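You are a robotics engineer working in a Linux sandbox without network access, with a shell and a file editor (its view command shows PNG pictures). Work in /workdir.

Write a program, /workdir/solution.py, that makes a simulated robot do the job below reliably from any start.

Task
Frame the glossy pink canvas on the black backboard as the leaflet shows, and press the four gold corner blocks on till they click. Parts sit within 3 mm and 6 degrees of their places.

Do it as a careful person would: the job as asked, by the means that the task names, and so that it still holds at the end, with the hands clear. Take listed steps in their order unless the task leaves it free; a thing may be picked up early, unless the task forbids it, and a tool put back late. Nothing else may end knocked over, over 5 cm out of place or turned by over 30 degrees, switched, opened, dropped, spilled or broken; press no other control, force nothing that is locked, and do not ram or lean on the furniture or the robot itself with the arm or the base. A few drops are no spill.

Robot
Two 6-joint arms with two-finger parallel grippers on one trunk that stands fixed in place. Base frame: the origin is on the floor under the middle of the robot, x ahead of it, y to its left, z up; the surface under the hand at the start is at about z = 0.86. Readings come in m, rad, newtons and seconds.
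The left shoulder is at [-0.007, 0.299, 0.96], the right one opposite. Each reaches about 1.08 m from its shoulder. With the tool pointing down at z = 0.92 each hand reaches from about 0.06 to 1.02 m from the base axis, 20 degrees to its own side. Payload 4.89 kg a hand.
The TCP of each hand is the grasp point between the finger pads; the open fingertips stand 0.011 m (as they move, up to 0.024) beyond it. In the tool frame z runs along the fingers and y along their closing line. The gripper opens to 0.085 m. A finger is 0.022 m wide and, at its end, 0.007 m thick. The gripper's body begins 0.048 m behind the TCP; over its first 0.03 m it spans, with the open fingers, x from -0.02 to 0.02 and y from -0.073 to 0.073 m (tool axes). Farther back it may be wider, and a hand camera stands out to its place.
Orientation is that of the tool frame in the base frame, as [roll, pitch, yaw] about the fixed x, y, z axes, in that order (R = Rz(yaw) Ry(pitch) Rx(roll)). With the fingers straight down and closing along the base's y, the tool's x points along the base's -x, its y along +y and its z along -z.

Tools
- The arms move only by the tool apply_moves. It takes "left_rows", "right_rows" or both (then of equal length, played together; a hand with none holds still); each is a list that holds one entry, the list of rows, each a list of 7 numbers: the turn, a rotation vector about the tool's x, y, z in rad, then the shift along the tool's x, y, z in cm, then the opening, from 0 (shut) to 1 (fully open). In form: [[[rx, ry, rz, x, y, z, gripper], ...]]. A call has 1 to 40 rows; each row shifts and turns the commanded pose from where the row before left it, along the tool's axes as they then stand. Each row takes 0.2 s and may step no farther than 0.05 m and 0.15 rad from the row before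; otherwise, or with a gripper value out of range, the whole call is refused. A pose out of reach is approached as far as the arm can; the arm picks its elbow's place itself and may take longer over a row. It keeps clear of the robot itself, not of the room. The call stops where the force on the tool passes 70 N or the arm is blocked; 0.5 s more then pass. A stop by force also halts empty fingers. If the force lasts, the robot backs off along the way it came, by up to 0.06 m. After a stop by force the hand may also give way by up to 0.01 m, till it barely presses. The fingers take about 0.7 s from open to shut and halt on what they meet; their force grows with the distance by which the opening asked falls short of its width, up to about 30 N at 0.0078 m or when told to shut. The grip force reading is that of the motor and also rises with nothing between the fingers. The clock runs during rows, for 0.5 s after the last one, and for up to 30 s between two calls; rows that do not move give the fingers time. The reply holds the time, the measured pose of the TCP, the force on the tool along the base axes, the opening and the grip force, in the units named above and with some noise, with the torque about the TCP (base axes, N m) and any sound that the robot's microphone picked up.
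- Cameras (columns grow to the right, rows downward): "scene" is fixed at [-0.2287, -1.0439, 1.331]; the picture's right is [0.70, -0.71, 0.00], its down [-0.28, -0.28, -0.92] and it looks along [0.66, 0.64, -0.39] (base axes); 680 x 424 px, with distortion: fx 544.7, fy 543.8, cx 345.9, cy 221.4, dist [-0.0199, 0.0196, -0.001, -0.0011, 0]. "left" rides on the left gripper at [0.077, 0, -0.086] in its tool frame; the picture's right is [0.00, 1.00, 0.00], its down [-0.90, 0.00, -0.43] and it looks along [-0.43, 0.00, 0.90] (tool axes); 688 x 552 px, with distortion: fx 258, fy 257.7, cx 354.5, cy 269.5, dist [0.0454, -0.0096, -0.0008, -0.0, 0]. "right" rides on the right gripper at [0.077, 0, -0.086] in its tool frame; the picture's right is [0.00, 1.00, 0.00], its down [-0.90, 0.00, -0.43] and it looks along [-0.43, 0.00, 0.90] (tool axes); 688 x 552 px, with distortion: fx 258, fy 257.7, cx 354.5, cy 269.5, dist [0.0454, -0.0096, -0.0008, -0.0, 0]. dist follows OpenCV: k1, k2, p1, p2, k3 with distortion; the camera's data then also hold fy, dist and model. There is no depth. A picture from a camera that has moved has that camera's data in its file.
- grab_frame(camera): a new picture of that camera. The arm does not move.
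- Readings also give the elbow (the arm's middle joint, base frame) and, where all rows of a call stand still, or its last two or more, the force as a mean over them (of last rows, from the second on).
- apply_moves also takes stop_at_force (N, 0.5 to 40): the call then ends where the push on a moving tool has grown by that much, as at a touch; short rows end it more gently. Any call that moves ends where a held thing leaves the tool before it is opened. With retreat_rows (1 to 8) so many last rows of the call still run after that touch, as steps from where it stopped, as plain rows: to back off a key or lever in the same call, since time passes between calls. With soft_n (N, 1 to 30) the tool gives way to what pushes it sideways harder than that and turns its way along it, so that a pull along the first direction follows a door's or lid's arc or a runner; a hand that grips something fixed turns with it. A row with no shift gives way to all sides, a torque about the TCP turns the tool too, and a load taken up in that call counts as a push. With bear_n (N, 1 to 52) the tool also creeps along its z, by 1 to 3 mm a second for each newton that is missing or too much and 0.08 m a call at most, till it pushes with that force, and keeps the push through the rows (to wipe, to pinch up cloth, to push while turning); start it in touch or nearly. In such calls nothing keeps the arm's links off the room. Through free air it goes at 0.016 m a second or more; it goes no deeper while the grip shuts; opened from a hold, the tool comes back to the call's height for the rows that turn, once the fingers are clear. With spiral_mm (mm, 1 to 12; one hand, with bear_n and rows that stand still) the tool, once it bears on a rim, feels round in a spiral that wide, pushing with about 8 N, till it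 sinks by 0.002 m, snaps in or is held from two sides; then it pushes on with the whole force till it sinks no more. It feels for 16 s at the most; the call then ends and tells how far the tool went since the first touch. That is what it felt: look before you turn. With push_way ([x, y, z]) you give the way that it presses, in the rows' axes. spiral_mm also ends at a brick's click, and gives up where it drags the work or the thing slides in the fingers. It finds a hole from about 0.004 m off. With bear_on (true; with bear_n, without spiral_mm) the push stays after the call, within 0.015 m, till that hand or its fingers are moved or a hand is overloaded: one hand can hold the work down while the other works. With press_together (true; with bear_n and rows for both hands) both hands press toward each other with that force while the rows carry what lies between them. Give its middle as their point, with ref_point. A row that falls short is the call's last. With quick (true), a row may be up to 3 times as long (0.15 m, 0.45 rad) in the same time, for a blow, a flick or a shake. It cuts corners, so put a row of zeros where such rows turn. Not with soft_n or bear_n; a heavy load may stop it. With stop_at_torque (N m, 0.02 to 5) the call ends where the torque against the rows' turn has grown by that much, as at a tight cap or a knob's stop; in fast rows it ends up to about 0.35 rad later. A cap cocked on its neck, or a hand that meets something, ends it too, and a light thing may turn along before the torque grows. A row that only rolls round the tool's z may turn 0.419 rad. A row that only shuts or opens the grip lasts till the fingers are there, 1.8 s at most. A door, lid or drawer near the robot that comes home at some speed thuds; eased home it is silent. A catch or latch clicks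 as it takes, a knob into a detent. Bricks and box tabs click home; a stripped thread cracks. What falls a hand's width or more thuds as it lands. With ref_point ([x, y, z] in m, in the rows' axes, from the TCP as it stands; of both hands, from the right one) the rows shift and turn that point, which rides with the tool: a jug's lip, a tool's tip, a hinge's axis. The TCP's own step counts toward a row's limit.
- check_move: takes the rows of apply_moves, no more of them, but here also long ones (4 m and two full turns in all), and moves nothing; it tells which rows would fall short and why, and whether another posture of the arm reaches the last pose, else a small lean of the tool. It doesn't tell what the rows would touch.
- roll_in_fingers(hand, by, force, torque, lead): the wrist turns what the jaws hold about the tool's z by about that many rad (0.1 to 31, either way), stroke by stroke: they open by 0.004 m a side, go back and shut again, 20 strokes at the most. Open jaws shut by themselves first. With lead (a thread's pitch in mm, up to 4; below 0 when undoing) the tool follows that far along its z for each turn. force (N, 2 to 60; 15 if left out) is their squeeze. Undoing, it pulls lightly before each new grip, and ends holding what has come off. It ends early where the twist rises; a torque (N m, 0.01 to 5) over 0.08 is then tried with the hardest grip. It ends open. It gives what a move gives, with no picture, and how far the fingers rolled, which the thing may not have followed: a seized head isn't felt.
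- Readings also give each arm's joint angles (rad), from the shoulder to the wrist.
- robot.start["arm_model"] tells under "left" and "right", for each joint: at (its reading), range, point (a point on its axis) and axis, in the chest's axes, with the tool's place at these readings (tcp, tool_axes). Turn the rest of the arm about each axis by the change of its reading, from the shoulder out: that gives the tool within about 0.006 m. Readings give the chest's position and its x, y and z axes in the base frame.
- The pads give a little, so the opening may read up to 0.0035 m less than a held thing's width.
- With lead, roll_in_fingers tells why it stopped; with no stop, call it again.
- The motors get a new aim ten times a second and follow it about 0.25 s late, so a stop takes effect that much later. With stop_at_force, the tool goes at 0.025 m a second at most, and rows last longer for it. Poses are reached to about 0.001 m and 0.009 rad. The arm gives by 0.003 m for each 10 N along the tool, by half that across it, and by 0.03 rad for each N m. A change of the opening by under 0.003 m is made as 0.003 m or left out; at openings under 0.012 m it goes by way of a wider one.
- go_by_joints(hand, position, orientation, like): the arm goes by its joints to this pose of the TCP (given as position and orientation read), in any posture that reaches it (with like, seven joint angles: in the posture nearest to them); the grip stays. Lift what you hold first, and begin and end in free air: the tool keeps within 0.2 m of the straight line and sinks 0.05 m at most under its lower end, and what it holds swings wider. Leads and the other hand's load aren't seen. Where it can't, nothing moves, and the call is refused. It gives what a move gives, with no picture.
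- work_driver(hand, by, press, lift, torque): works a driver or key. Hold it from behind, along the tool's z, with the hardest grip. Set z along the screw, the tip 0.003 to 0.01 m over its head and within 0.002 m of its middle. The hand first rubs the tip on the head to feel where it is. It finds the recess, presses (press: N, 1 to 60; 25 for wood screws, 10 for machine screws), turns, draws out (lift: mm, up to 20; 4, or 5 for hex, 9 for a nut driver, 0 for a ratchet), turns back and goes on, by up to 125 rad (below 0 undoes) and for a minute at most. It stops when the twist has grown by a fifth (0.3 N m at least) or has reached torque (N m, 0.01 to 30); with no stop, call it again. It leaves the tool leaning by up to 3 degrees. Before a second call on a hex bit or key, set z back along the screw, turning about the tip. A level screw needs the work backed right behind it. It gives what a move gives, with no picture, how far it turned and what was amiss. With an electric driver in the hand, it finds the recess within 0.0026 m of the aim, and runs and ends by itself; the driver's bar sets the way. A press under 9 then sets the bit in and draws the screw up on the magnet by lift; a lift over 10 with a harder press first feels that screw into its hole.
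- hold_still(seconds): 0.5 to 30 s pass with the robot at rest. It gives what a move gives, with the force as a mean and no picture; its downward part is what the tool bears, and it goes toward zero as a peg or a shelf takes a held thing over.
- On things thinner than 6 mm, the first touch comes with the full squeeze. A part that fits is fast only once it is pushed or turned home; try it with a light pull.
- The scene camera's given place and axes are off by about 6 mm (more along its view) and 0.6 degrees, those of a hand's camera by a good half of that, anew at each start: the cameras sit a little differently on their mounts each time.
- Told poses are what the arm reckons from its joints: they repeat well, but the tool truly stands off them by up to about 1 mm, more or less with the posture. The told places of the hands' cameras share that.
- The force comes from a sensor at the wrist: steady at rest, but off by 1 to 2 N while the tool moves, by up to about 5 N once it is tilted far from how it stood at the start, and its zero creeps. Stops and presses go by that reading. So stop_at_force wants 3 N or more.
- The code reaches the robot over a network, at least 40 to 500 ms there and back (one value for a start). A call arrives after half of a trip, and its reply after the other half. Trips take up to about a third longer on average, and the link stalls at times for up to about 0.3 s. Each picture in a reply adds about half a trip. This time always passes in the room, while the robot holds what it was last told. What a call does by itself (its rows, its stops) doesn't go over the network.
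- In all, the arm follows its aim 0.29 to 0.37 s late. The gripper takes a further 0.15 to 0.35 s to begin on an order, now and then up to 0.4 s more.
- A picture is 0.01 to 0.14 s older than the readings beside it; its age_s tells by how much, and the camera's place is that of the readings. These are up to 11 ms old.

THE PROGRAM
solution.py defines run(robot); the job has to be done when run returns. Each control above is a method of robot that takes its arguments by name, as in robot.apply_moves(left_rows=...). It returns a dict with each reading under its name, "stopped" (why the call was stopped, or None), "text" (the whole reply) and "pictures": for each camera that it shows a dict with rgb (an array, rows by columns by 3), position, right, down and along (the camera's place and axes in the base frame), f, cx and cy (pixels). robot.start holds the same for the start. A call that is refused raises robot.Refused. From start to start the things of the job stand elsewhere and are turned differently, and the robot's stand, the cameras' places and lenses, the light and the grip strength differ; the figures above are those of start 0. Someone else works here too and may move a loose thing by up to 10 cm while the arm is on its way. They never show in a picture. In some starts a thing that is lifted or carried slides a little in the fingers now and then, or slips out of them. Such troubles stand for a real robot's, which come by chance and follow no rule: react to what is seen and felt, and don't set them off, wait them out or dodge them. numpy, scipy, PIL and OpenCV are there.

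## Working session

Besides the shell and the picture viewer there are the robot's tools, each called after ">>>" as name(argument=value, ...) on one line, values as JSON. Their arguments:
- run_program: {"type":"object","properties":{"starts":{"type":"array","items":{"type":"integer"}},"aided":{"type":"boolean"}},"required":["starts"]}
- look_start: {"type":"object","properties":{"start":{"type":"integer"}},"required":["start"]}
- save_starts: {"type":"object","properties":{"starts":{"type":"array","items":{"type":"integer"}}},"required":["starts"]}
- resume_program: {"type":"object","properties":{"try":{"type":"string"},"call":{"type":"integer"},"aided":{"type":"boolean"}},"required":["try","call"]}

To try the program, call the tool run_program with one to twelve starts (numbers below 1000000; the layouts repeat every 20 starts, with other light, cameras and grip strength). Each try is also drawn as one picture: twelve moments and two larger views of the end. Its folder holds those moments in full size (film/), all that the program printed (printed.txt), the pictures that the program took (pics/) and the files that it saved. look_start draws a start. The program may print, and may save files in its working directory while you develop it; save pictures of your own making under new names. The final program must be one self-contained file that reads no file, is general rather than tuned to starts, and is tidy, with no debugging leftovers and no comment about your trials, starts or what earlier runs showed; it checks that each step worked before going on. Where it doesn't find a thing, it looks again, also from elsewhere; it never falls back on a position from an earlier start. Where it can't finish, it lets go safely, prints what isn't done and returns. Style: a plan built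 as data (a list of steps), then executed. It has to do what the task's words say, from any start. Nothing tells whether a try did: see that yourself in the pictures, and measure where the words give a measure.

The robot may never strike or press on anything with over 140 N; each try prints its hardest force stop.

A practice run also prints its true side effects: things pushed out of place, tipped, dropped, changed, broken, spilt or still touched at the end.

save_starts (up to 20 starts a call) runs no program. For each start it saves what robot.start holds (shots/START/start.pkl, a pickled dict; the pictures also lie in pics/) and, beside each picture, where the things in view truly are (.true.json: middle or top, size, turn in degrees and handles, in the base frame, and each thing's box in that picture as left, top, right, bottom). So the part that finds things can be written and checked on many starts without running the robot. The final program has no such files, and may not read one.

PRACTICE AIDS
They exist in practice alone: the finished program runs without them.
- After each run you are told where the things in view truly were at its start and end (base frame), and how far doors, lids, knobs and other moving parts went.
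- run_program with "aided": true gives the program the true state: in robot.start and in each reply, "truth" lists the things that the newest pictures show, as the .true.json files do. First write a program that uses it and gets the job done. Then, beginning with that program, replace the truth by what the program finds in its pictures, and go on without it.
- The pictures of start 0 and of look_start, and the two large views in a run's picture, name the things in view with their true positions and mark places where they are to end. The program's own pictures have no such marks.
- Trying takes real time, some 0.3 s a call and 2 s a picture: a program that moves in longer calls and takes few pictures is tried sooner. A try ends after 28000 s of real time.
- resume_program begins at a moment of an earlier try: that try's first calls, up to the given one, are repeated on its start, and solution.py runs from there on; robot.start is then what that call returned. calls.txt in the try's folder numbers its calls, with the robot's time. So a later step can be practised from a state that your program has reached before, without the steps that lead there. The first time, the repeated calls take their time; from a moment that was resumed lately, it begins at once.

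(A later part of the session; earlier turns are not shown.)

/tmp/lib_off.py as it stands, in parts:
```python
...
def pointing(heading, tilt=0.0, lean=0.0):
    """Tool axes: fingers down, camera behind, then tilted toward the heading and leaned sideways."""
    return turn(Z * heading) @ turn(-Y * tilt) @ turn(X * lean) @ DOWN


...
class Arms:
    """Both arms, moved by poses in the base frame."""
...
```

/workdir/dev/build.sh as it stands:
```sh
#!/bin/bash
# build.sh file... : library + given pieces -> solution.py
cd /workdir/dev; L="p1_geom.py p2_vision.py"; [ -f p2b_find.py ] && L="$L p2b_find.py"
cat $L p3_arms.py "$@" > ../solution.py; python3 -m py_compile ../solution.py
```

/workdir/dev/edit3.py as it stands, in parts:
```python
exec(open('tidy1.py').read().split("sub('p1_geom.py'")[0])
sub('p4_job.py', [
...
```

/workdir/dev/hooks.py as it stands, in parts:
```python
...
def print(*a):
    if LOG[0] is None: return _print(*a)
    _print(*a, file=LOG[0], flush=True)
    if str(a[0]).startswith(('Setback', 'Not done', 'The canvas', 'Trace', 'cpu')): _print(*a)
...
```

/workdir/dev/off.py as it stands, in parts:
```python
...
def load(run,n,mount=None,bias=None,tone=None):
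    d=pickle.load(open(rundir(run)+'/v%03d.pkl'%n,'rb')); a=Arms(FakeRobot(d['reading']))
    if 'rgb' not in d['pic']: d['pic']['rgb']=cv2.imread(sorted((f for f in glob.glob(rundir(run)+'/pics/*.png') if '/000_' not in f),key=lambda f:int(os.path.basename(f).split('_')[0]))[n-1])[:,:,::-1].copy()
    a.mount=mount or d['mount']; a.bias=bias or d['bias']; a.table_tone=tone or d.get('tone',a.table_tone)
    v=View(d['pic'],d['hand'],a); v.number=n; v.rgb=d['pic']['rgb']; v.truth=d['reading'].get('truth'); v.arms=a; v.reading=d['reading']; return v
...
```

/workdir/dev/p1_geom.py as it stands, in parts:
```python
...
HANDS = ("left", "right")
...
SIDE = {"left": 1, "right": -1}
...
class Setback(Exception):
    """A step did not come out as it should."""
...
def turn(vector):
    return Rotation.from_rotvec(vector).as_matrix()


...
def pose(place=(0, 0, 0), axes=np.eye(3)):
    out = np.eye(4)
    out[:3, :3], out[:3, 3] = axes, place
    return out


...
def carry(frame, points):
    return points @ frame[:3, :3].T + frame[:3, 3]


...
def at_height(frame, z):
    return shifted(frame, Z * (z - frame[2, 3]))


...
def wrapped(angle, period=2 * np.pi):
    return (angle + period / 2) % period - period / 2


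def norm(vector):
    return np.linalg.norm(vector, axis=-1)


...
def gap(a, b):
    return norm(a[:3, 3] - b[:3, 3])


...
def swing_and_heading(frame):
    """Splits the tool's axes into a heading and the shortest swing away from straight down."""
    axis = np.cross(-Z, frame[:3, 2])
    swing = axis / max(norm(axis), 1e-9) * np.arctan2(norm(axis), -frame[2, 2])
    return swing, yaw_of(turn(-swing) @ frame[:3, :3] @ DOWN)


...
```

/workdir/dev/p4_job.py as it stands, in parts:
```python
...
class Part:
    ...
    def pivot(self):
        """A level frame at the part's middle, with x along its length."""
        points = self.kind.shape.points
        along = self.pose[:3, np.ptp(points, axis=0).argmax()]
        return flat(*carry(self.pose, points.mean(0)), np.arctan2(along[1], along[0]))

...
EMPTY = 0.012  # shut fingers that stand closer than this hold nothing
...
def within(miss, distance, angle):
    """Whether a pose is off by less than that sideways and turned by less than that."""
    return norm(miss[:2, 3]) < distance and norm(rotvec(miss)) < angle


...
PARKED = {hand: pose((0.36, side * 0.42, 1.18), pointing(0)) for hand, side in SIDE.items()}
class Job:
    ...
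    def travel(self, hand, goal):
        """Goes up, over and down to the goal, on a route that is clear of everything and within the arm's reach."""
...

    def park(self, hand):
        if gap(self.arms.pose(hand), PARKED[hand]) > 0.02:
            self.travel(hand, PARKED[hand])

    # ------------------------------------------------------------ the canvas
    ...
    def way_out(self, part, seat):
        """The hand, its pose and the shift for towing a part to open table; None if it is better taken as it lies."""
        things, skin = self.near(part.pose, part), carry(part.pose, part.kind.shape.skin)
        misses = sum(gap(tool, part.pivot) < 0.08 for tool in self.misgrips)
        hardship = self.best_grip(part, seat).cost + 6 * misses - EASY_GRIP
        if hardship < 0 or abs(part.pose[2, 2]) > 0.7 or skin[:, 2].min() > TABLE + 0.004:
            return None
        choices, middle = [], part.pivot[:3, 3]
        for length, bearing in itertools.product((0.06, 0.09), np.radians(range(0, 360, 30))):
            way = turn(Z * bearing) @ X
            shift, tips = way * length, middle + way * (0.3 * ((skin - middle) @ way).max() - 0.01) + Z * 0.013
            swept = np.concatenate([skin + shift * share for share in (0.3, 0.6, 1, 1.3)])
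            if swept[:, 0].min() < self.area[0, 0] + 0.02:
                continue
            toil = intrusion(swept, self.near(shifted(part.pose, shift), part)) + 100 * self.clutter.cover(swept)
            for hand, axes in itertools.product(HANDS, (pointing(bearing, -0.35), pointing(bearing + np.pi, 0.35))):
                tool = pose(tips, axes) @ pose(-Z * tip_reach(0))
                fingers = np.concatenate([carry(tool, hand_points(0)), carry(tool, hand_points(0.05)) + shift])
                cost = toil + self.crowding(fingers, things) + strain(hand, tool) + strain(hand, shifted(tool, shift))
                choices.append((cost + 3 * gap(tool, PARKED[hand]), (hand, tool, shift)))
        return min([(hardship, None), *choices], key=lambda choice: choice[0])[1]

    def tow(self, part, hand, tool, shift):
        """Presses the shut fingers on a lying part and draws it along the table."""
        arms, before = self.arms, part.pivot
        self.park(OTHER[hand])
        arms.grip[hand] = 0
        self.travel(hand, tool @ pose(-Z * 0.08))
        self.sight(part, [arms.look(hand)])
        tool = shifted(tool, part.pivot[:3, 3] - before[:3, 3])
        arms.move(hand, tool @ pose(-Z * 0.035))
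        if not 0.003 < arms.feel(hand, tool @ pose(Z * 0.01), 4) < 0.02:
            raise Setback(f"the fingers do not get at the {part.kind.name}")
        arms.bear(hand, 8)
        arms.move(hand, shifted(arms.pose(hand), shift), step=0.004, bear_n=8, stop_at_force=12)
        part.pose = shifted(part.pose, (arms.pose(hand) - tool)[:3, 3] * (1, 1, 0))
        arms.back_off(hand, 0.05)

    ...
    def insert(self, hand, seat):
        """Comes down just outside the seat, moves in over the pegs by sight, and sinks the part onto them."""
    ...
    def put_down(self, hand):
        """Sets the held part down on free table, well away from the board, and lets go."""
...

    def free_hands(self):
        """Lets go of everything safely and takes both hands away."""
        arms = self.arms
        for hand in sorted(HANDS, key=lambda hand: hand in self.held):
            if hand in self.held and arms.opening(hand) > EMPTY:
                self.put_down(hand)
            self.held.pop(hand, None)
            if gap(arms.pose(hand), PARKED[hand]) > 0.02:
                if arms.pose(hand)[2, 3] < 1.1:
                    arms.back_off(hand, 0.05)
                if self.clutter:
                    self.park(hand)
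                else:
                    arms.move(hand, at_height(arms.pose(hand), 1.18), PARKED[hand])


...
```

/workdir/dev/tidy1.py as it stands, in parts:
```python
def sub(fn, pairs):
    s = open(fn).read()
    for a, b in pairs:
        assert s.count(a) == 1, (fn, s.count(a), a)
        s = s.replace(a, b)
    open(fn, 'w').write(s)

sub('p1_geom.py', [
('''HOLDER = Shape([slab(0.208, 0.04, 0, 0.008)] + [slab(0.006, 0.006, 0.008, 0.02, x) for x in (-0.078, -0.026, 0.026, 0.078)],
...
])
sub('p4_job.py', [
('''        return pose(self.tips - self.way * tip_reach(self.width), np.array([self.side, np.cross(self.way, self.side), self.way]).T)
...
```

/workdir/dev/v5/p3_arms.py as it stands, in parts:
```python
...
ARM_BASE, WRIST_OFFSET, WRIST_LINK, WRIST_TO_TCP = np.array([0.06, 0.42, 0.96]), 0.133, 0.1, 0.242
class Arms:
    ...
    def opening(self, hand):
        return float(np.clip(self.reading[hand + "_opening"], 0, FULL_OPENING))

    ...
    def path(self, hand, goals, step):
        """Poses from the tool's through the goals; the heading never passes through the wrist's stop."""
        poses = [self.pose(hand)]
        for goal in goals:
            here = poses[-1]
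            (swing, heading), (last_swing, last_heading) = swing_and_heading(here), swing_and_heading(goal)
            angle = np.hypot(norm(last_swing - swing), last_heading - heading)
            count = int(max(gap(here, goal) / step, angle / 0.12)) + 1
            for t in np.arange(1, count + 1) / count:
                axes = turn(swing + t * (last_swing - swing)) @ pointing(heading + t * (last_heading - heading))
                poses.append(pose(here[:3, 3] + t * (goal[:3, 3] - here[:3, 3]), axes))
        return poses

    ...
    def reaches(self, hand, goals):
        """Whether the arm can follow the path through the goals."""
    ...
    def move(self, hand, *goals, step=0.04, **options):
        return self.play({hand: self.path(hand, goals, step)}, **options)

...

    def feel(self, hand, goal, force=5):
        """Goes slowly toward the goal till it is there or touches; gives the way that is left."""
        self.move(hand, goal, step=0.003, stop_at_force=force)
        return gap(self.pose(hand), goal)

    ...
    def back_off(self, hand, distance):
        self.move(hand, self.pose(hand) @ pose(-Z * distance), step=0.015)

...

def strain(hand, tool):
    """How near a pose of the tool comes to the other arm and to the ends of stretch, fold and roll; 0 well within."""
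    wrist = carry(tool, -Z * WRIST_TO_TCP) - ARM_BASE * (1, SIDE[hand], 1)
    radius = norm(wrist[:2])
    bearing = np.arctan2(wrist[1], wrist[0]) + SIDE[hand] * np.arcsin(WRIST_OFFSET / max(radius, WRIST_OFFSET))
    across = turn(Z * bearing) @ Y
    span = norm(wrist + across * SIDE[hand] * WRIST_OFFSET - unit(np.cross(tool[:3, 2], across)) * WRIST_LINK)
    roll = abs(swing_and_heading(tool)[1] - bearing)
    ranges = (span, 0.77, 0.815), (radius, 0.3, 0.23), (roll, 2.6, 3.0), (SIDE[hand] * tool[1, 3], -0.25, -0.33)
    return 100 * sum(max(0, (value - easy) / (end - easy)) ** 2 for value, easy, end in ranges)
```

```bash
cd /workdir/dev; mkdir -p v6; cp p*.py v6/; cat > /tmp/ed.py <<'EOF'
exec(open('tidy1.py').read().split("sub('p1_geom.py'")[0])
sub('p3_arms.py', [
('''            (swing, heading), (last_swing, last_heading) = swing_and_heading(here), swing_and_heading(goal)
''','''            (swing, heading), (last_swing, last_heading) = attitude(hand, here), attitude(hand, goal)
'''),
('''    def feel(self, hand, goal, force=5):''','''    def unwind(self, hand, goal):
        """Goes through free air by the joints, into the posture nearest to the one at the start."""
        try:
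            self.reading = self.robot.go_by_joints(
                hand=hand, position=goal[:3, 3].tolist(), like=list(self.robot.start[hand + "_joint angles"]),
                orientation=Rotation.from_matrix(goal[:3, :3]).as_euler("xyz").tolist())
        except self.robot.Refused as refusal:
            raise Setback(f"a move was refused ({refusal})") from refusal

    def feel(self, hand, goal, force=5):'''),
('''def strain(hand, tool):
    """How near a pose of the tool comes to the other arm and to the ends of stretch, fold and roll; 0 well within."""
    wrist = carry(tool, -Z * WRIST_TO_TCP) - ARM_BASE * (1, SIDE[hand], 1)
    radius = norm(wrist[:2])
    bearing = np.arctan2(wrist[1], wrist[0]) + SIDE[hand] * np.arcsin(WRIST_OFFSET / max(radius, WRIST_OFFSET))
    across = turn(Z * bearing) @ Y
''','''def wrist_and_bearing(hand, tool):
    """The wrist's place, from the arm's base, and the direction in which the arm stands out."""
    wrist = carry(tool, -Z * WRIST_TO_TCP) - ARM_BASE * (1, SIDE[hand], 1)
    offset = np.arcsin(WRIST_OFFSET / max(norm(wrist[:2]), WRIST_OFFSET))
    return wrist, np.arctan2(wrist[1], wrist[0]) + SIDE[hand] * offset


def attitude(hand, tool):
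    """The tool's swing and heading, the heading within half a turn of the arm's bearing."""
    (swing, heading), bearing = swing_and_heading(tool), wrist_and_bearing(hand, tool)[1]
    return swing, bearing + wrapped(heading - bearing)


def strain(hand, tool):
    """How near a pose of the tool comes to the other arm and to the ends of stretch, fold and roll; 0 well within."""
    wrist, bearing = wrist_and_bearing(hand, tool)
    radius, across = norm(wrist[:2]), turn(Z * bearing) @ Y
'''),
('''    roll = abs(swing_and_heading(tool)[1] - bearing)
''','''    roll = abs(wrapped(swing_and_heading(tool)[1] - bearing))
'''),
])
sub('p4_job.py', [
('''    def park(self, hand):
        if gap(self.arms.pose(hand), PARKED[hand]) > 0.02:
            self.travel(hand, PARKED[hand])
''','''    def parked(self, hand):
        return gap(self.arms.pose(hand), PARKED[hand]) < 0.02

    def park(self, hand):
        if not self.parked(hand):
            self.travel(hand, PARKED[hand])
'''),
('''        choices, middle = [], part.pivot[:3, 3]
''','''        choices, middle = [], carry(part.pose, part.kind.shape.boxes[0].mean(0))
'''),
('''step=0.004, bear_n=8, stop_at_force=12)''','''step=0.004, bear_n=8, stop_at_force=25)'''),
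('''    def free_hands(self):
        """Lets go of everything safely and takes both hands away."""
        arms = self.arms
        for hand in sorted(HANDS, key=lambda hand: hand in self.held):
            if hand in self.held and arms.opening(hand) > EMPTY:
                self.put_down(hand)
            self.held.pop(hand, None)
            if gap(arms.pose(hand), PARKED[hand]) > 0.02:
                if arms.pose(hand)[2, 3] < 1.1:
                    arms.back_off(hand, 0.05)
                if self.clutter:
                    self.park(hand)
                else:
                    arms.move(hand, at_height(arms.pose(hand), 1.18), PARKED[hand])
''','''    def withdraw(self, hand):
        """Parks an empty hand: by a planned route, else over the top of everything, else by its joints."""
        arms, height = self.arms, PARKED[hand][2, 3]
        if arms.pose(hand)[2, 3] < 1.1:
            arms.back_off(hand, 0.05)
        if self.clutter:
            with suppress(Setback):
                self.park(hand)
        if not self.parked(hand):
            arms.move(hand, at_height(arms.pose(hand), height))
            if arms.reaches(hand, [PARKED[hand]]):
                arms.move(hand, PARKED[hand])
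            else:
                arms.unwind(hand, PARKED[hand])

    def free_hands(self):
        """Lets go of everything safely and takes both hands away."""
        for hand in sorted(HANDS, key=lambda hand: hand in self.held):
            if hand in self.held and self.arms.opening(hand) > EMPTY:
                self.put_down(hand)
            self.held.pop(hand, None)
            if not self.parked(hand):
                self.withdraw(hand)
'''),
])
EOF
python3 /tmp/ed.py; ./build.sh hooks.py p4_job.py hooks2.py; cat xbase.py; cat e13.py; ls ../runs | tail -8
cat > /tmp/chk.py <<'EOF'
import glob, pickle, sys, numpy as np
sys.path.insert(0,'/workdir'); import solution as S
errs=[]
for f in glob.glob('/workdir/runs/02[12]_*/v*.pkl')+glob.glob('/workdir/runs/018_*/v*.pkl'):
    r=pickle.load(open(f,'rb'))['reading']
    for h in S.HANDS:
        T=S.pose(r[h+'_position'], S.Rotation.from_euler('xyz', r[h+'_orientation']).as_matrix())
        sw,hd=S.attitude(h,T); b=S.wrist_and_bearing(h,T)[1]; j=r[h+'_joint angles']
        errs.append((hd-b-j[6], b+j[0], S.norm(sw), j[6]))
e=np.array(errs); print(len(e), np.abs(e).max(0)); i=np.argsort(-np.abs(e[:,0]))[:5]; print(e[i])
EOF
python3 /tmp/chk.py
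```

```text
import numpy as np, cv2, pickle, time
from scipy.spatial.transform import Rotation as Rot
def rpy(o): return Rot.from_euler('xyz', o).as_matrix()
def rv(v): return Rot.from_rotvec(v).as_matrix()
def Rz(a): return rv([0,0,a])
DOWN=np.diag([-1.,1,-1])
def unit(v): v=np.asarray(v,float); return v/np.linalg.norm(v)
class X:
    def __init__(s,robot):
        s.r=robot; s.last=robot.start; s.n=0
        s.p={h:np.array(s.last[h+'_position']) for h in('left','right')}
        s.R={h:rpy(s.last[h+'_orientation']) for h in('left','right')}
        s.g={h:min(1,s.last[h+'_opening']/0.085) for h in('left','right')}
        s.truth={}; s.tr(s.last)
    def tr(s,r):
        t=r.get('truth')
        if t: s.T=t
    def things(s,name): return [t for t in s.T if t['name']==name]
    def sync(s,h):
        s.p[h]=np.array(s.last[h+'_position']); s.R[h]=rpy(s.last[h+'_orientation'])
    def rows(s,h,p,R,g,step=0.04,turn=0.14,n=None):
        p0,R0=s.p[h],s.R[h]
        w=Rot.from_matrix(R0.T@R).as_rotvec()
        n=n or max(1,int(np.ceil(max(np.linalg.norm(p-p0)/step,np.linalg.norm(w)/turn))))
        out=[]
        for i in range(n):
            Ri=R0@rv(w*i/n)
            out.append([*(w/n),*(Ri.T@(p-p0)/n*100),g])
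        return [[float(x) for x in r] for r in out]
    def go(s,h,p=None,R=None,g=None,step=0.04,hold=0,n=None,**kw):
        p=s.p[h] if p is None else np.array(p,float); R=s.R[h] if R is None else R; g=s.g[h] if g is None else g
        rows=s.rows(h,p,R,g,step,n=n)+[[0,0,0,0,0,0,g]]*hold
        for i in range(0,len(rows),40):
            r=s.r.apply_moves(**{h+'_rows':[rows[i:i+40]]},**kw); s.last=r; s.tr(r)
            if r['stopped']: break
        s.p[h],s.R[h],s.g[h]=p,R,g
        e=np.array(r[h+'_position'])-p
        er=Rot.from_matrix(rpy(r[h+'_orientation'])@R.T).as_rotvec()
        print('go',h,np.round(p,4),'err',np.round(e*1000,1),np.round(er,3),'F',r[h+'_wrist_force'],'op',r[h+'_opening'],r[h+'_grip_force'],r['stopped'],'t',r['clock'],list(r.get('pictures',{})))
        if r['stopped'] or kw or np.linalg.norm(e)>0.005: s.sync(h)
        return r
    def pic(s,c,name=None):
        r=s.r.grab_frame(camera=c); s.tr(r); p=r['pictures'][c]
        name=name or f'p{s.n}'; s.n+=1
        pickle.dump(dict(p,truth=r.get('truth'),read={k:v for k,v in r.items() if k not in('pictures','truth')}),open(f'{name}.pkl','wb'))
        cv2.imwrite(f'{name}.png',p['rgb'][:,:,::-1]); return p
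CAMP=np.array([0.077,0,-0.086])
def view(target,dist,az,tilt,off=0.25):
    """tool pose whose camera sees target; tool tilted by tilt toward azimuth az; target 'off' rad above the optical axis"""
    R=Rz(az)@rv([0,-tilt,0])@DOWN
    a=0.443-off
    d=R@np.array([-np.sin(a),0,np.cos(a)])
    return np.array(target)-d*dist-R@CAMP,R


def run(robot):
    arms = Arms(robot); h = 'left'
    print(robot.start['left_joint angles'], swing_and_heading(arms.pose(h)), [j['range'] for j in robot.start['arm_model']['left']['joints']] if 'arm_model' in robot.start and 'joints' in robot.start['arm_model']['left'] else '')
    goal = pose((0.36, 0.42, 1.18), pointing(0)); up = at_height(arms.pose(h), 1.18)
    for goals in ([up, goal], [up, pose(goal[:3, 3], up[:3, :3]), goal], [up, pose(up[:3, 3], goal[:3, :3]), goal], [up]):
        poses = arms.path(h, goals, 0.03); rows = arms.rows(h, poses[:-1:len(poses) // 30 + 1] + poses[-1:])
        print(len(rows), robot.check_move(left_rows=[rows])['text'][:600])
018_start37
019_start21
020_start21
021_start33
022_start21
022_start29
022_start33
023_start29
3870 [4.6726 1.8096 0.983  2.684 ]
[[-4.6726  0.4593  0.351   2.351 ]
 [-4.6607  1.3634  0.789   2.417 ]
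 [-4.6597  1.3634  0.789   2.416 ]
 [-4.6597  1.3634  0.789   2.416 ]
 [-4.5846  1.4361  0.204   2.297 ]]
```

```bash
cd /workdir/dev; cat > /tmp/chk.py <<'EOF'
import glob, pickle, sys, numpy as np
sys.path.insert(0,'/workdir'); import solution as S
errs=[]; info=[]
for f in sorted(glob.glob('/workdir/runs/02[12]_*/v*.pkl')+glob.glob('/workdir/runs/018_*/v*.pkl')):
    r=pickle.load(open(f,'rb'))['reading']
    for h in S.HANDS:
        T=S.pose(r[h+'_position'], S.Rotation.from_euler('xyz', r[h+'_orientation']).as_matrix())
        sw,hd=S.attitude(h,T); b=S.wrist_and_bearing(h,T)[1]; j=r[h+'_joint angles']
        errs.append((hd-b-j[6], b+j[0], S.norm(sw), j[6])); info.append((f[14:],h,np.round(T[:3,3],2),round(hd,2),round(b,2),np.round(sw,2),j))
e=np.array(errs); print(len(e), np.percentile(np.abs(e),[50,90,99],axis=0)); i=np.nonzero((np.abs(e[:,0])>0.5)|(np.abs(e[:,1])>0.2))[0]; print(len(i))
for k in i[::max(1,len(i)//25)]: print(info[k])
EOF
python3 /tmp/chk.py; python3 - <<'EOF'
import pickle,glob
f=glob.glob('/workdir/shots/*/start.pkl')[0]
m=pickle.load(open(f,'rb'))['arm_model']; print(m)
EOF
```

```text
3870 [[0.054  0.0056 0.078  0.461 ]
 [1.8716 1.0233 0.248  1.333 ]
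 [4.2646 1.5246 0.8023 2.283 ]]
1729
('018_start21/v001.pkl', 'right', array([ 0.47, -0.51,  1.25]), np.float64(0.0), np.float64(-0.51), array([-0.01,  0.08,  0.  ]), [-0.513, -0.129, 0.0, 1.4, 1.199, 1.616, -0.511])
('018_start21/v084.pkl', 'right', array([ 0.75, -0.51,  1.18]), np.float64(0.0), np.float64(-0.31), array([ 0.  ,  0.08, -0.  ]), [-0.314, 0.565, 0.0, 0.723, 1.208, 1.595, -0.316])
('018_start21/v171.pkl', 'right', array([0.41, 0.11, 0.96]), np.float64(1.49), np.float64(0.72), array([ 0.22, -0.07,  0.  ]), [0.721, 0.3, 0.0, 1.791, 2.288, 1.447, -0.754])
('018_start23/v079.pkl', 'right', array([ 0.62, -0.21,  0.98]), np.float64(-1.57), np.float64(0.17), array([-0.08,  0.03,  0.  ]), [0.171, 0.323, 0.0, 1.592, 1.869, 1.646, 1.747])
('018_start24/v037.pkl', 'right', array([ 0.41, -0.05,  0.94]), np.float64(0.03), np.float64(0.55), array([-0.  , -0.01,  0.  ]), [0.552, 0.115, 0.0, 1.983, 2.103, 1.578, 0.52])
('018_start24/v109.pkl', 'right', array([ 0.53, -0.03,  0.97]), np.float64(-1.57), np.float64(0.17), array([ 0.79,  0.01, -0.  ]), [0.168, 0.236, 0.0, 2.028, 2.424, 0.796, 1.801])
('018_start26/v072.pkl', 'right', array([ 0.72, -0.15,  1.18]), np.float64(0.0), np.float64(0.2), array([-0.  ,  0.08,  0.  ]), [0.195, 0.62, 0.0, 0.635, 1.175, 1.557, 0.195])
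('018_start26/v145.pkl', 'right', array([ 0.36, -0.42,  1.18]), np.float64(-0.0), np.float64(-0.45), array([-0., -0.,  0.]), [-0.457, -0.531, 0.0, 1.861, 1.333, 1.573, -0.454])
('018_start27/v069.pkl', 'right', array([ 0.44, -0.16,  0.96]), np.float64(-0.0), np.float64(0.32), array([-0., -0.,  0.]), [0.316, 0.003, 0.0, 2.065, 2.068, 1.574, 0.319])
('018_start27/v138.pkl', 'right', array([ 0.58, -0.15,  1.23]), np.float64(0.0), np.float64(0.24), array([-0.  ,  0.08,  0.  ]), [0.241, 0.262, 0.0, 1.028, 1.215, 1.553, 0.239])
('018_start28/v050.pkl', 'right', array([ 0.5 , -0.  ,  0.97]), np.float64(-1.56), np.float64(0.53), array([ 0.02,  0.  , -0.  ]), [0.527, 0.302, 0.0, 1.684, 1.995, 1.548, 2.086])
('018_start28/v119.pkl', 'right', array([ 0.4 , -0.  ,  1.05]), np.float64(1.2), np.float64(0.57), array([ 0.23, -0.09,  0.  ]), [0.565, -0.017, 0.0, 1.913, 2.103, 1.424, -0.623])
('018_start29/v079.pkl', 'right', array([ 0.44, -0.13,  0.97]), np.float64(1.49), np.float64(0.24), array([ 0.23, -0.02,  0.  ]), [0.243, -0.056, 0.0, 2.112, 2.131, 1.356, -1.234])
('018_start29/v154.pkl', 'right', array([0.57, 0.09, 1.01]), np.float64(0.0), np.float64(0.39), array([ 0.68, -0.  ,  0.  ]), [0.387, 0.393, 0.0, 1.655, 2.346, 0.948, 0.48])
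('018_start31/v075.pkl', 'right', array([ 0.46, -0.15,  0.98]), np.float64(-0.02), np.float64(0.31), array([ 0.  , -0.01,  0.  ]), [0.307, 0.01, 0.0, 2.0, 2.021, 1.573, 0.328])
('018_start33/v019.pkl', 'right', array([ 0.36, -0.42,  1.18]), np.float64(0.0), np.float64(-0.45), array([-0.01, -0.  ,  0.  ]), [-0.452, -0.517, 0.0, 1.847, 1.335, 1.576, -0.456])
('018_start33/v094.pkl', 'right', array([ 0.58, -0.36,  1.23]), np.float64(0.0), np.float64(-0.14), array([ 0.  ,  0.08, -0.  ]), [-0.14, 0.108, 0.0, 1.216, 1.246, 1.578, -0.141])
('018_start33/v177.pkl', 'right', array([ 0.75, -0.51,  1.18]), np.float64(-0.0), np.float64(-0.31), array([-0.  ,  0.08,  0.  ]), [-0.314, 0.559, 0.0, 0.735, 1.222, 1.595, -0.312])
('018_start37/v058.pkl', 'right', array([ 0.41, -0.04,  1.25]), np.float64(0.0), np.float64(0.55), array([-0.  ,  0.08,  0.  ]), [0.548, 0.087, 0.0, 1.189, 1.21, 1.532, 0.546])
('018_start37/v131.pkl', 'right', array([0.35, 0.09, 0.96]), np.float64(-0.08), np.float64(0.83), array([-0.01, -0.  ,  0.  ]), [0.829, 0.272, 0.0, 1.747, 2.014, 1.578, 0.911])
('022_start21/v075.pkl', 'right', array([ 0.36, -0.42,  1.18]), np.float64(0.0), np.float64(-0.46), array([-0.,  0.,  0.]), [-0.461, -0.52, 0.0, 1.852, 1.33, 1.573, -0.461])
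('022_start21/v144.pkl', 'right', array([ 0.36, -0.42,  1.18]), np.float64(0.0), np.float64(-0.46), array([ 0.,  0., -0.]), [-0.463, -0.52, 0.0, 1.852, 1.33, 1.573, -0.463])
('022_start29/v070.pkl', 'right', array([0.45, 0.26, 1.01]), np.float64(0.01), np.float64(0.7), array([ 0.79, -0.01,  0.  ]), [0.703, 0.513, 0.0, 1.604, 2.697, 1.005, 0.871])
('022_start33/v020.pkl', 'right', array([ 0.36, -0.42,  1.18]), np.float64(0.0), np.float64(-0.45), array([ 0.,  0., -0.]), [-0.459, -0.517, 0.0, 1.845, 1.326, 1.569, -0.459])
('022_start33/v093.pkl', 'right', array([0.41, 0.21, 0.97]), np.float64(-1.56), np.float64(0.68), array([ 0.79,  0.01, -0.  ]), [0.681, 0.44, 0.0, 1.845, 2.845, 0.983, 2.416])
('022_start33/v162.pkl', 'right', array([ 0.43, -0.02,  0.98]), np.float64(1.2), np.float64(0.58), array([-0., -0.,  0.]), [0.581, 0.169, 0.0, 1.82, 1.99, 1.573, -0.62])
{'left': {'at': [0.62971, 0.04084, 0.0, 1.36677, 1.40691, 1.57027, 0.63006], 'range': [[-2.96706, 2.96706], [-1.65806, 1.95477], [0.0, 0.0], [0.03491, 2.86234], [-1.15192, 4.76475], [-2.96706, 2.96706], [-3.05433, 3.05433]], 'point': [[0.06, 0.42, 0.0], [-0.0213, 0.3085, 0.0], [-0.0213, 0.3085, 0.0], [0.0699, 0.4041, 0.4246], [0.3825, 0.1763, 0.4883], [0.3077, 0.0737, 0.4883], [0.3885, 0.0148, 0.3883]], 'axis': [[0.0, 0.0, -1.0], [0.5889, 0.8082, 0.0], [0.0, 0.0, 0.0], [0.5889, 0.8082, 0.0], [-0.5889, -0.8082, 0.0], [0.8082, -0.5889, -0.0007], [0.0009, 0.0, 1.0]], 'slides': [False, False, False, False, False, False, False], 'tcp': [0.3883, 0.0148, 0.2462], 'tool_axes': [[-1.0, -0.0003, 0.0009], [-0.0003, 1.0, 0.0], [-0.0009, 0.0, -1.0]]}, 'right': {'at': [-0.477, -0.23562, 0.0, 1.71269, 1.47899, 1.56957, -0.47717], 'range': [[-2.96706, 2.96706], [-1.65806, 1.95477], [0.0, 0.0], [0.03491, 2.86234], [-1.15192, 4.76475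], [-2.96706, 2.96706], [-3.05433, 3.05433]], 'point': [[0.06, -0.42, 0.0], [0.1234, -0.2974, 0.0], [0.1234, -0.2974, 0.0], [-0.0249, -0.3682, 0.4133], [0.3218, -0.5474, 0.45], [0.3801, -0.4346, 0.45], [0.4691, -0.4805, 0.3502]], 'axis': [[0.0, 0.0, 1.0], [0.4592, 0.8884, 0.0], [0.0, 0.0, 0.0], [0.4592, 0.8884, 0.0], [-0.4592, -0.8884, 0.0], [-0.8884, 0.4592, -0.0019], [0.0023, 0.0003, -1.0]], 'slides': [False, False, False, False, False, False, False], 'tcp': [0.4695, -0.4804, 0.2081], 'tool_axes': [[-1.0, -0.0001, -0.0023], [-0.0001, 1.0, 0.0003], [0.0023, 0.0003, -1.0]]}}
```

```bash
cd /workdir/dev; head -c 600 ../runs/023_start29/printed.txt; wc -l ../runs/023_start29/calls.txt; tail -7 ../runs/023_start29/calls.txt | cut -c1-150
cat > e14.py <<'EOF'


def run(robot):
    arms = Arms(robot); h = 'left'
    goal = pose((0.36, 0.42, 1.18), pointing(0)); up = at_height(arms.pose(h), 1.18)
    print(robot.start['left_joint angles'], attitude(h, arms.pose(h)), arms.reaches(h, [up, goal]))
    arms.move(h, up)
    arms.unwind(h, goal)
    print(arms.reading['text'][:900], gap(arms.pose(h), goal))
EOF
./build.sh e14.py
```

```text
[-0.653, -0.173, 0.0, 2.026, 1.304, 0.967, 2.316] (array([-0.79259107, -0.00158518,  0.        ]), np.float64(-3.1395926535897933)) 
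16 left hand would fall short: row 6, 7, 8, 9, 10, 11, 12, 13, 14, 15, 16 (row 6: joint 6 at its end (1 is at the shoulder); short by 0.003 m and 0.157 rad; another posture of the arm reaches the last pose)
18 left hand would fall short: row 9, 10, 11, 12, 13, 14, 15, 16, 17, 18 (row 9: joint 6 at its end (1 is at the shoulder); short by 0.001 m and 0.209 rad; another posture of the arm reaches the last pose)
18 left hand would fall short: row 6, 7, 8, 9, 10, 11,413 ../runs/023_start29/calls.txt
407 667.5 s apply_moves
408 668.8 s apply_moves
409 670.5 s apply_moves
410 670.6 s check_move
411 670.7 s check_move
412 670.7 s check_move
413 670.8 s check_move
```

>>> resume_program(try="022_start29", call=409)

```text
start 29: the program ran to its end; ended at 676 s after 3 calls; force stops 0; side effects: frame corner is still touched; picture: runs/024_start29/film.png
truly, at the start (base frame, m): frame backboard middle [0.45, -0.04, 0.876], turned -95.0 degrees; glossy pink canvas middle [0.446, 0.18, 0.899], turned -93.0 degrees; frame bar middle [0.481, -0.198, 0.883], turned 6.0 degrees; frame bar middle [0.44, -0.254, 0.883], turned 1.0 degrees; frame bar middle [0.449, -0.297, 0.883], turned -1.0 degrees; frame bar middle [0.425, -0.34, 0.883], turned 1.0 degrees; corner block middle [0.704, 0.03, 0.873], turned -41.0 degrees; corner block middle [0.632, 0.164, 0.879], turned -176.0 degrees; corner block middle [0.453, 0.375, 0.873], turned 75.0 degrees; corner block middle [0.638, -0.055, 0.873], turned 65.0 degrees; brush case lid middle [0.736, -0.397, 0.898], turned to -0.0 degrees (shut 0.0, open 105.0); stir stick middle [0.648, 0.277, 0.937], turned -35.0 degrees; alcohol spray bottle trigger middle [0.67, 0.441, 1.04], turned to -0.0 degrees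 (shut 0.0, open 20.0); stir stick middle [0.654, 0.326, 0.937], turned -157.0 degrees; brush case middle [0.742, -0.396, 0.874], turned 109.0 degrees; stir stick middle [0.693, 0.297, 0.937], turned 82.0 degrees
truly, at the end (base frame, m): frame backboard middle [0.45, -0.04, 0.876], turned -95.0 degrees; glossy pink canvas middle [0.45, -0.04, 0.892], turned -95.0 degrees; frame bar middle [0.541, -0.048, 0.892], turned 85.0 degrees; frame bar middle [0.457, 0.051, 0.892], turned -5.0 degrees; frame bar middle [0.36, -0.032, 0.892], turned 86.0 degrees; frame bar middle [0.443, -0.131, 0.892], turned -5.0 degrees; corner block middle [0.457, 0.3, 0.971], turned 16.0 degrees; corner block middle [0.533, -0.138, 0.898], turned 175.0 degrees; corner block middle [0.352, -0.124, 0.898], turned 85.0 degrees; corner block middle [0.548, 0.043, 0.898], turned 175.0 degrees; painting block middle [0.446, 0.18, 0.875], turned -93.0 degrees; corner block holder middle [0.567, 0.19, 0.87], turned -90.0 degrees; stir stick middle [0.648, 0.277, 0.937], turned -35.0 degrees; stir stick middle [0.654, 0.326, 0.937], turned -157.0 degrees; stick pot middle [0.665, 0.3, 0.895], turned 90.0 degrees; stir stick middle [0.693, 0.297, 0.937], turned 82.0 degrees
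truly, parts that move: brush case lid turns from 0 (shut) to 105 (open) degrees: -0 at the start, -0 to -0 on the way, -0 at the end; alcohol spray bottle trigger turns from 0 (shut) to 20 (open) degrees: -0 at the start, -0 to -0 on the way, -0 at the end
[-0.653, -0.173, 0.0, 2.026, 1.304, 0.967, 2.316] (array([-0.79259107, -0.00158518,  0.        ]), np.float64(3.143592653589793)) True
clock: 676.1
left_position: [0.36, 0.42, 1.1803]
left_orientation: [-3.14, 0.001, 3.14]
left_wrist_force: [1.0, 0.1, -0.2]
left_torque: [-0.02, 0.13, 0.0]
left_opening: 0.0424
left_grip_force: 0.0
left_joint angles: [-0.466, -0.524, 0.0, 1.852, 1.328, 1.567, -0.468]
left_elbow: [-0.1269, 0.3181, 1.328]
right_position: [0.4583, 0.2831, 0.9823]
right_orientation: [2.794, -0.7, 2.075]
right_wrist_force: [-2.2, 0.1, -1.5]
right_torque: [0.1, -0.17, -0.28]
right_opening: 0.02
right_grip_force: 33.9
right_joint angles: [0.73, 0.593, 0.0, 1.545, 2.714, 1.03, 2.087]
right_elbow: [0.2329, -0.2559, 1.312]
chest position: [0.0002, 0.0001, 0.96]
chest axes: [[1.0, 0.0, 0.0], [0.0, 1.0, 0.0], [0.0, 0.0, 1.0]] 0.00029999999999996696
```

```bash
cd /workdir/dev; ./build.sh hooks.py p4_job.py hooks2.py
```

```text
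(no output)
```

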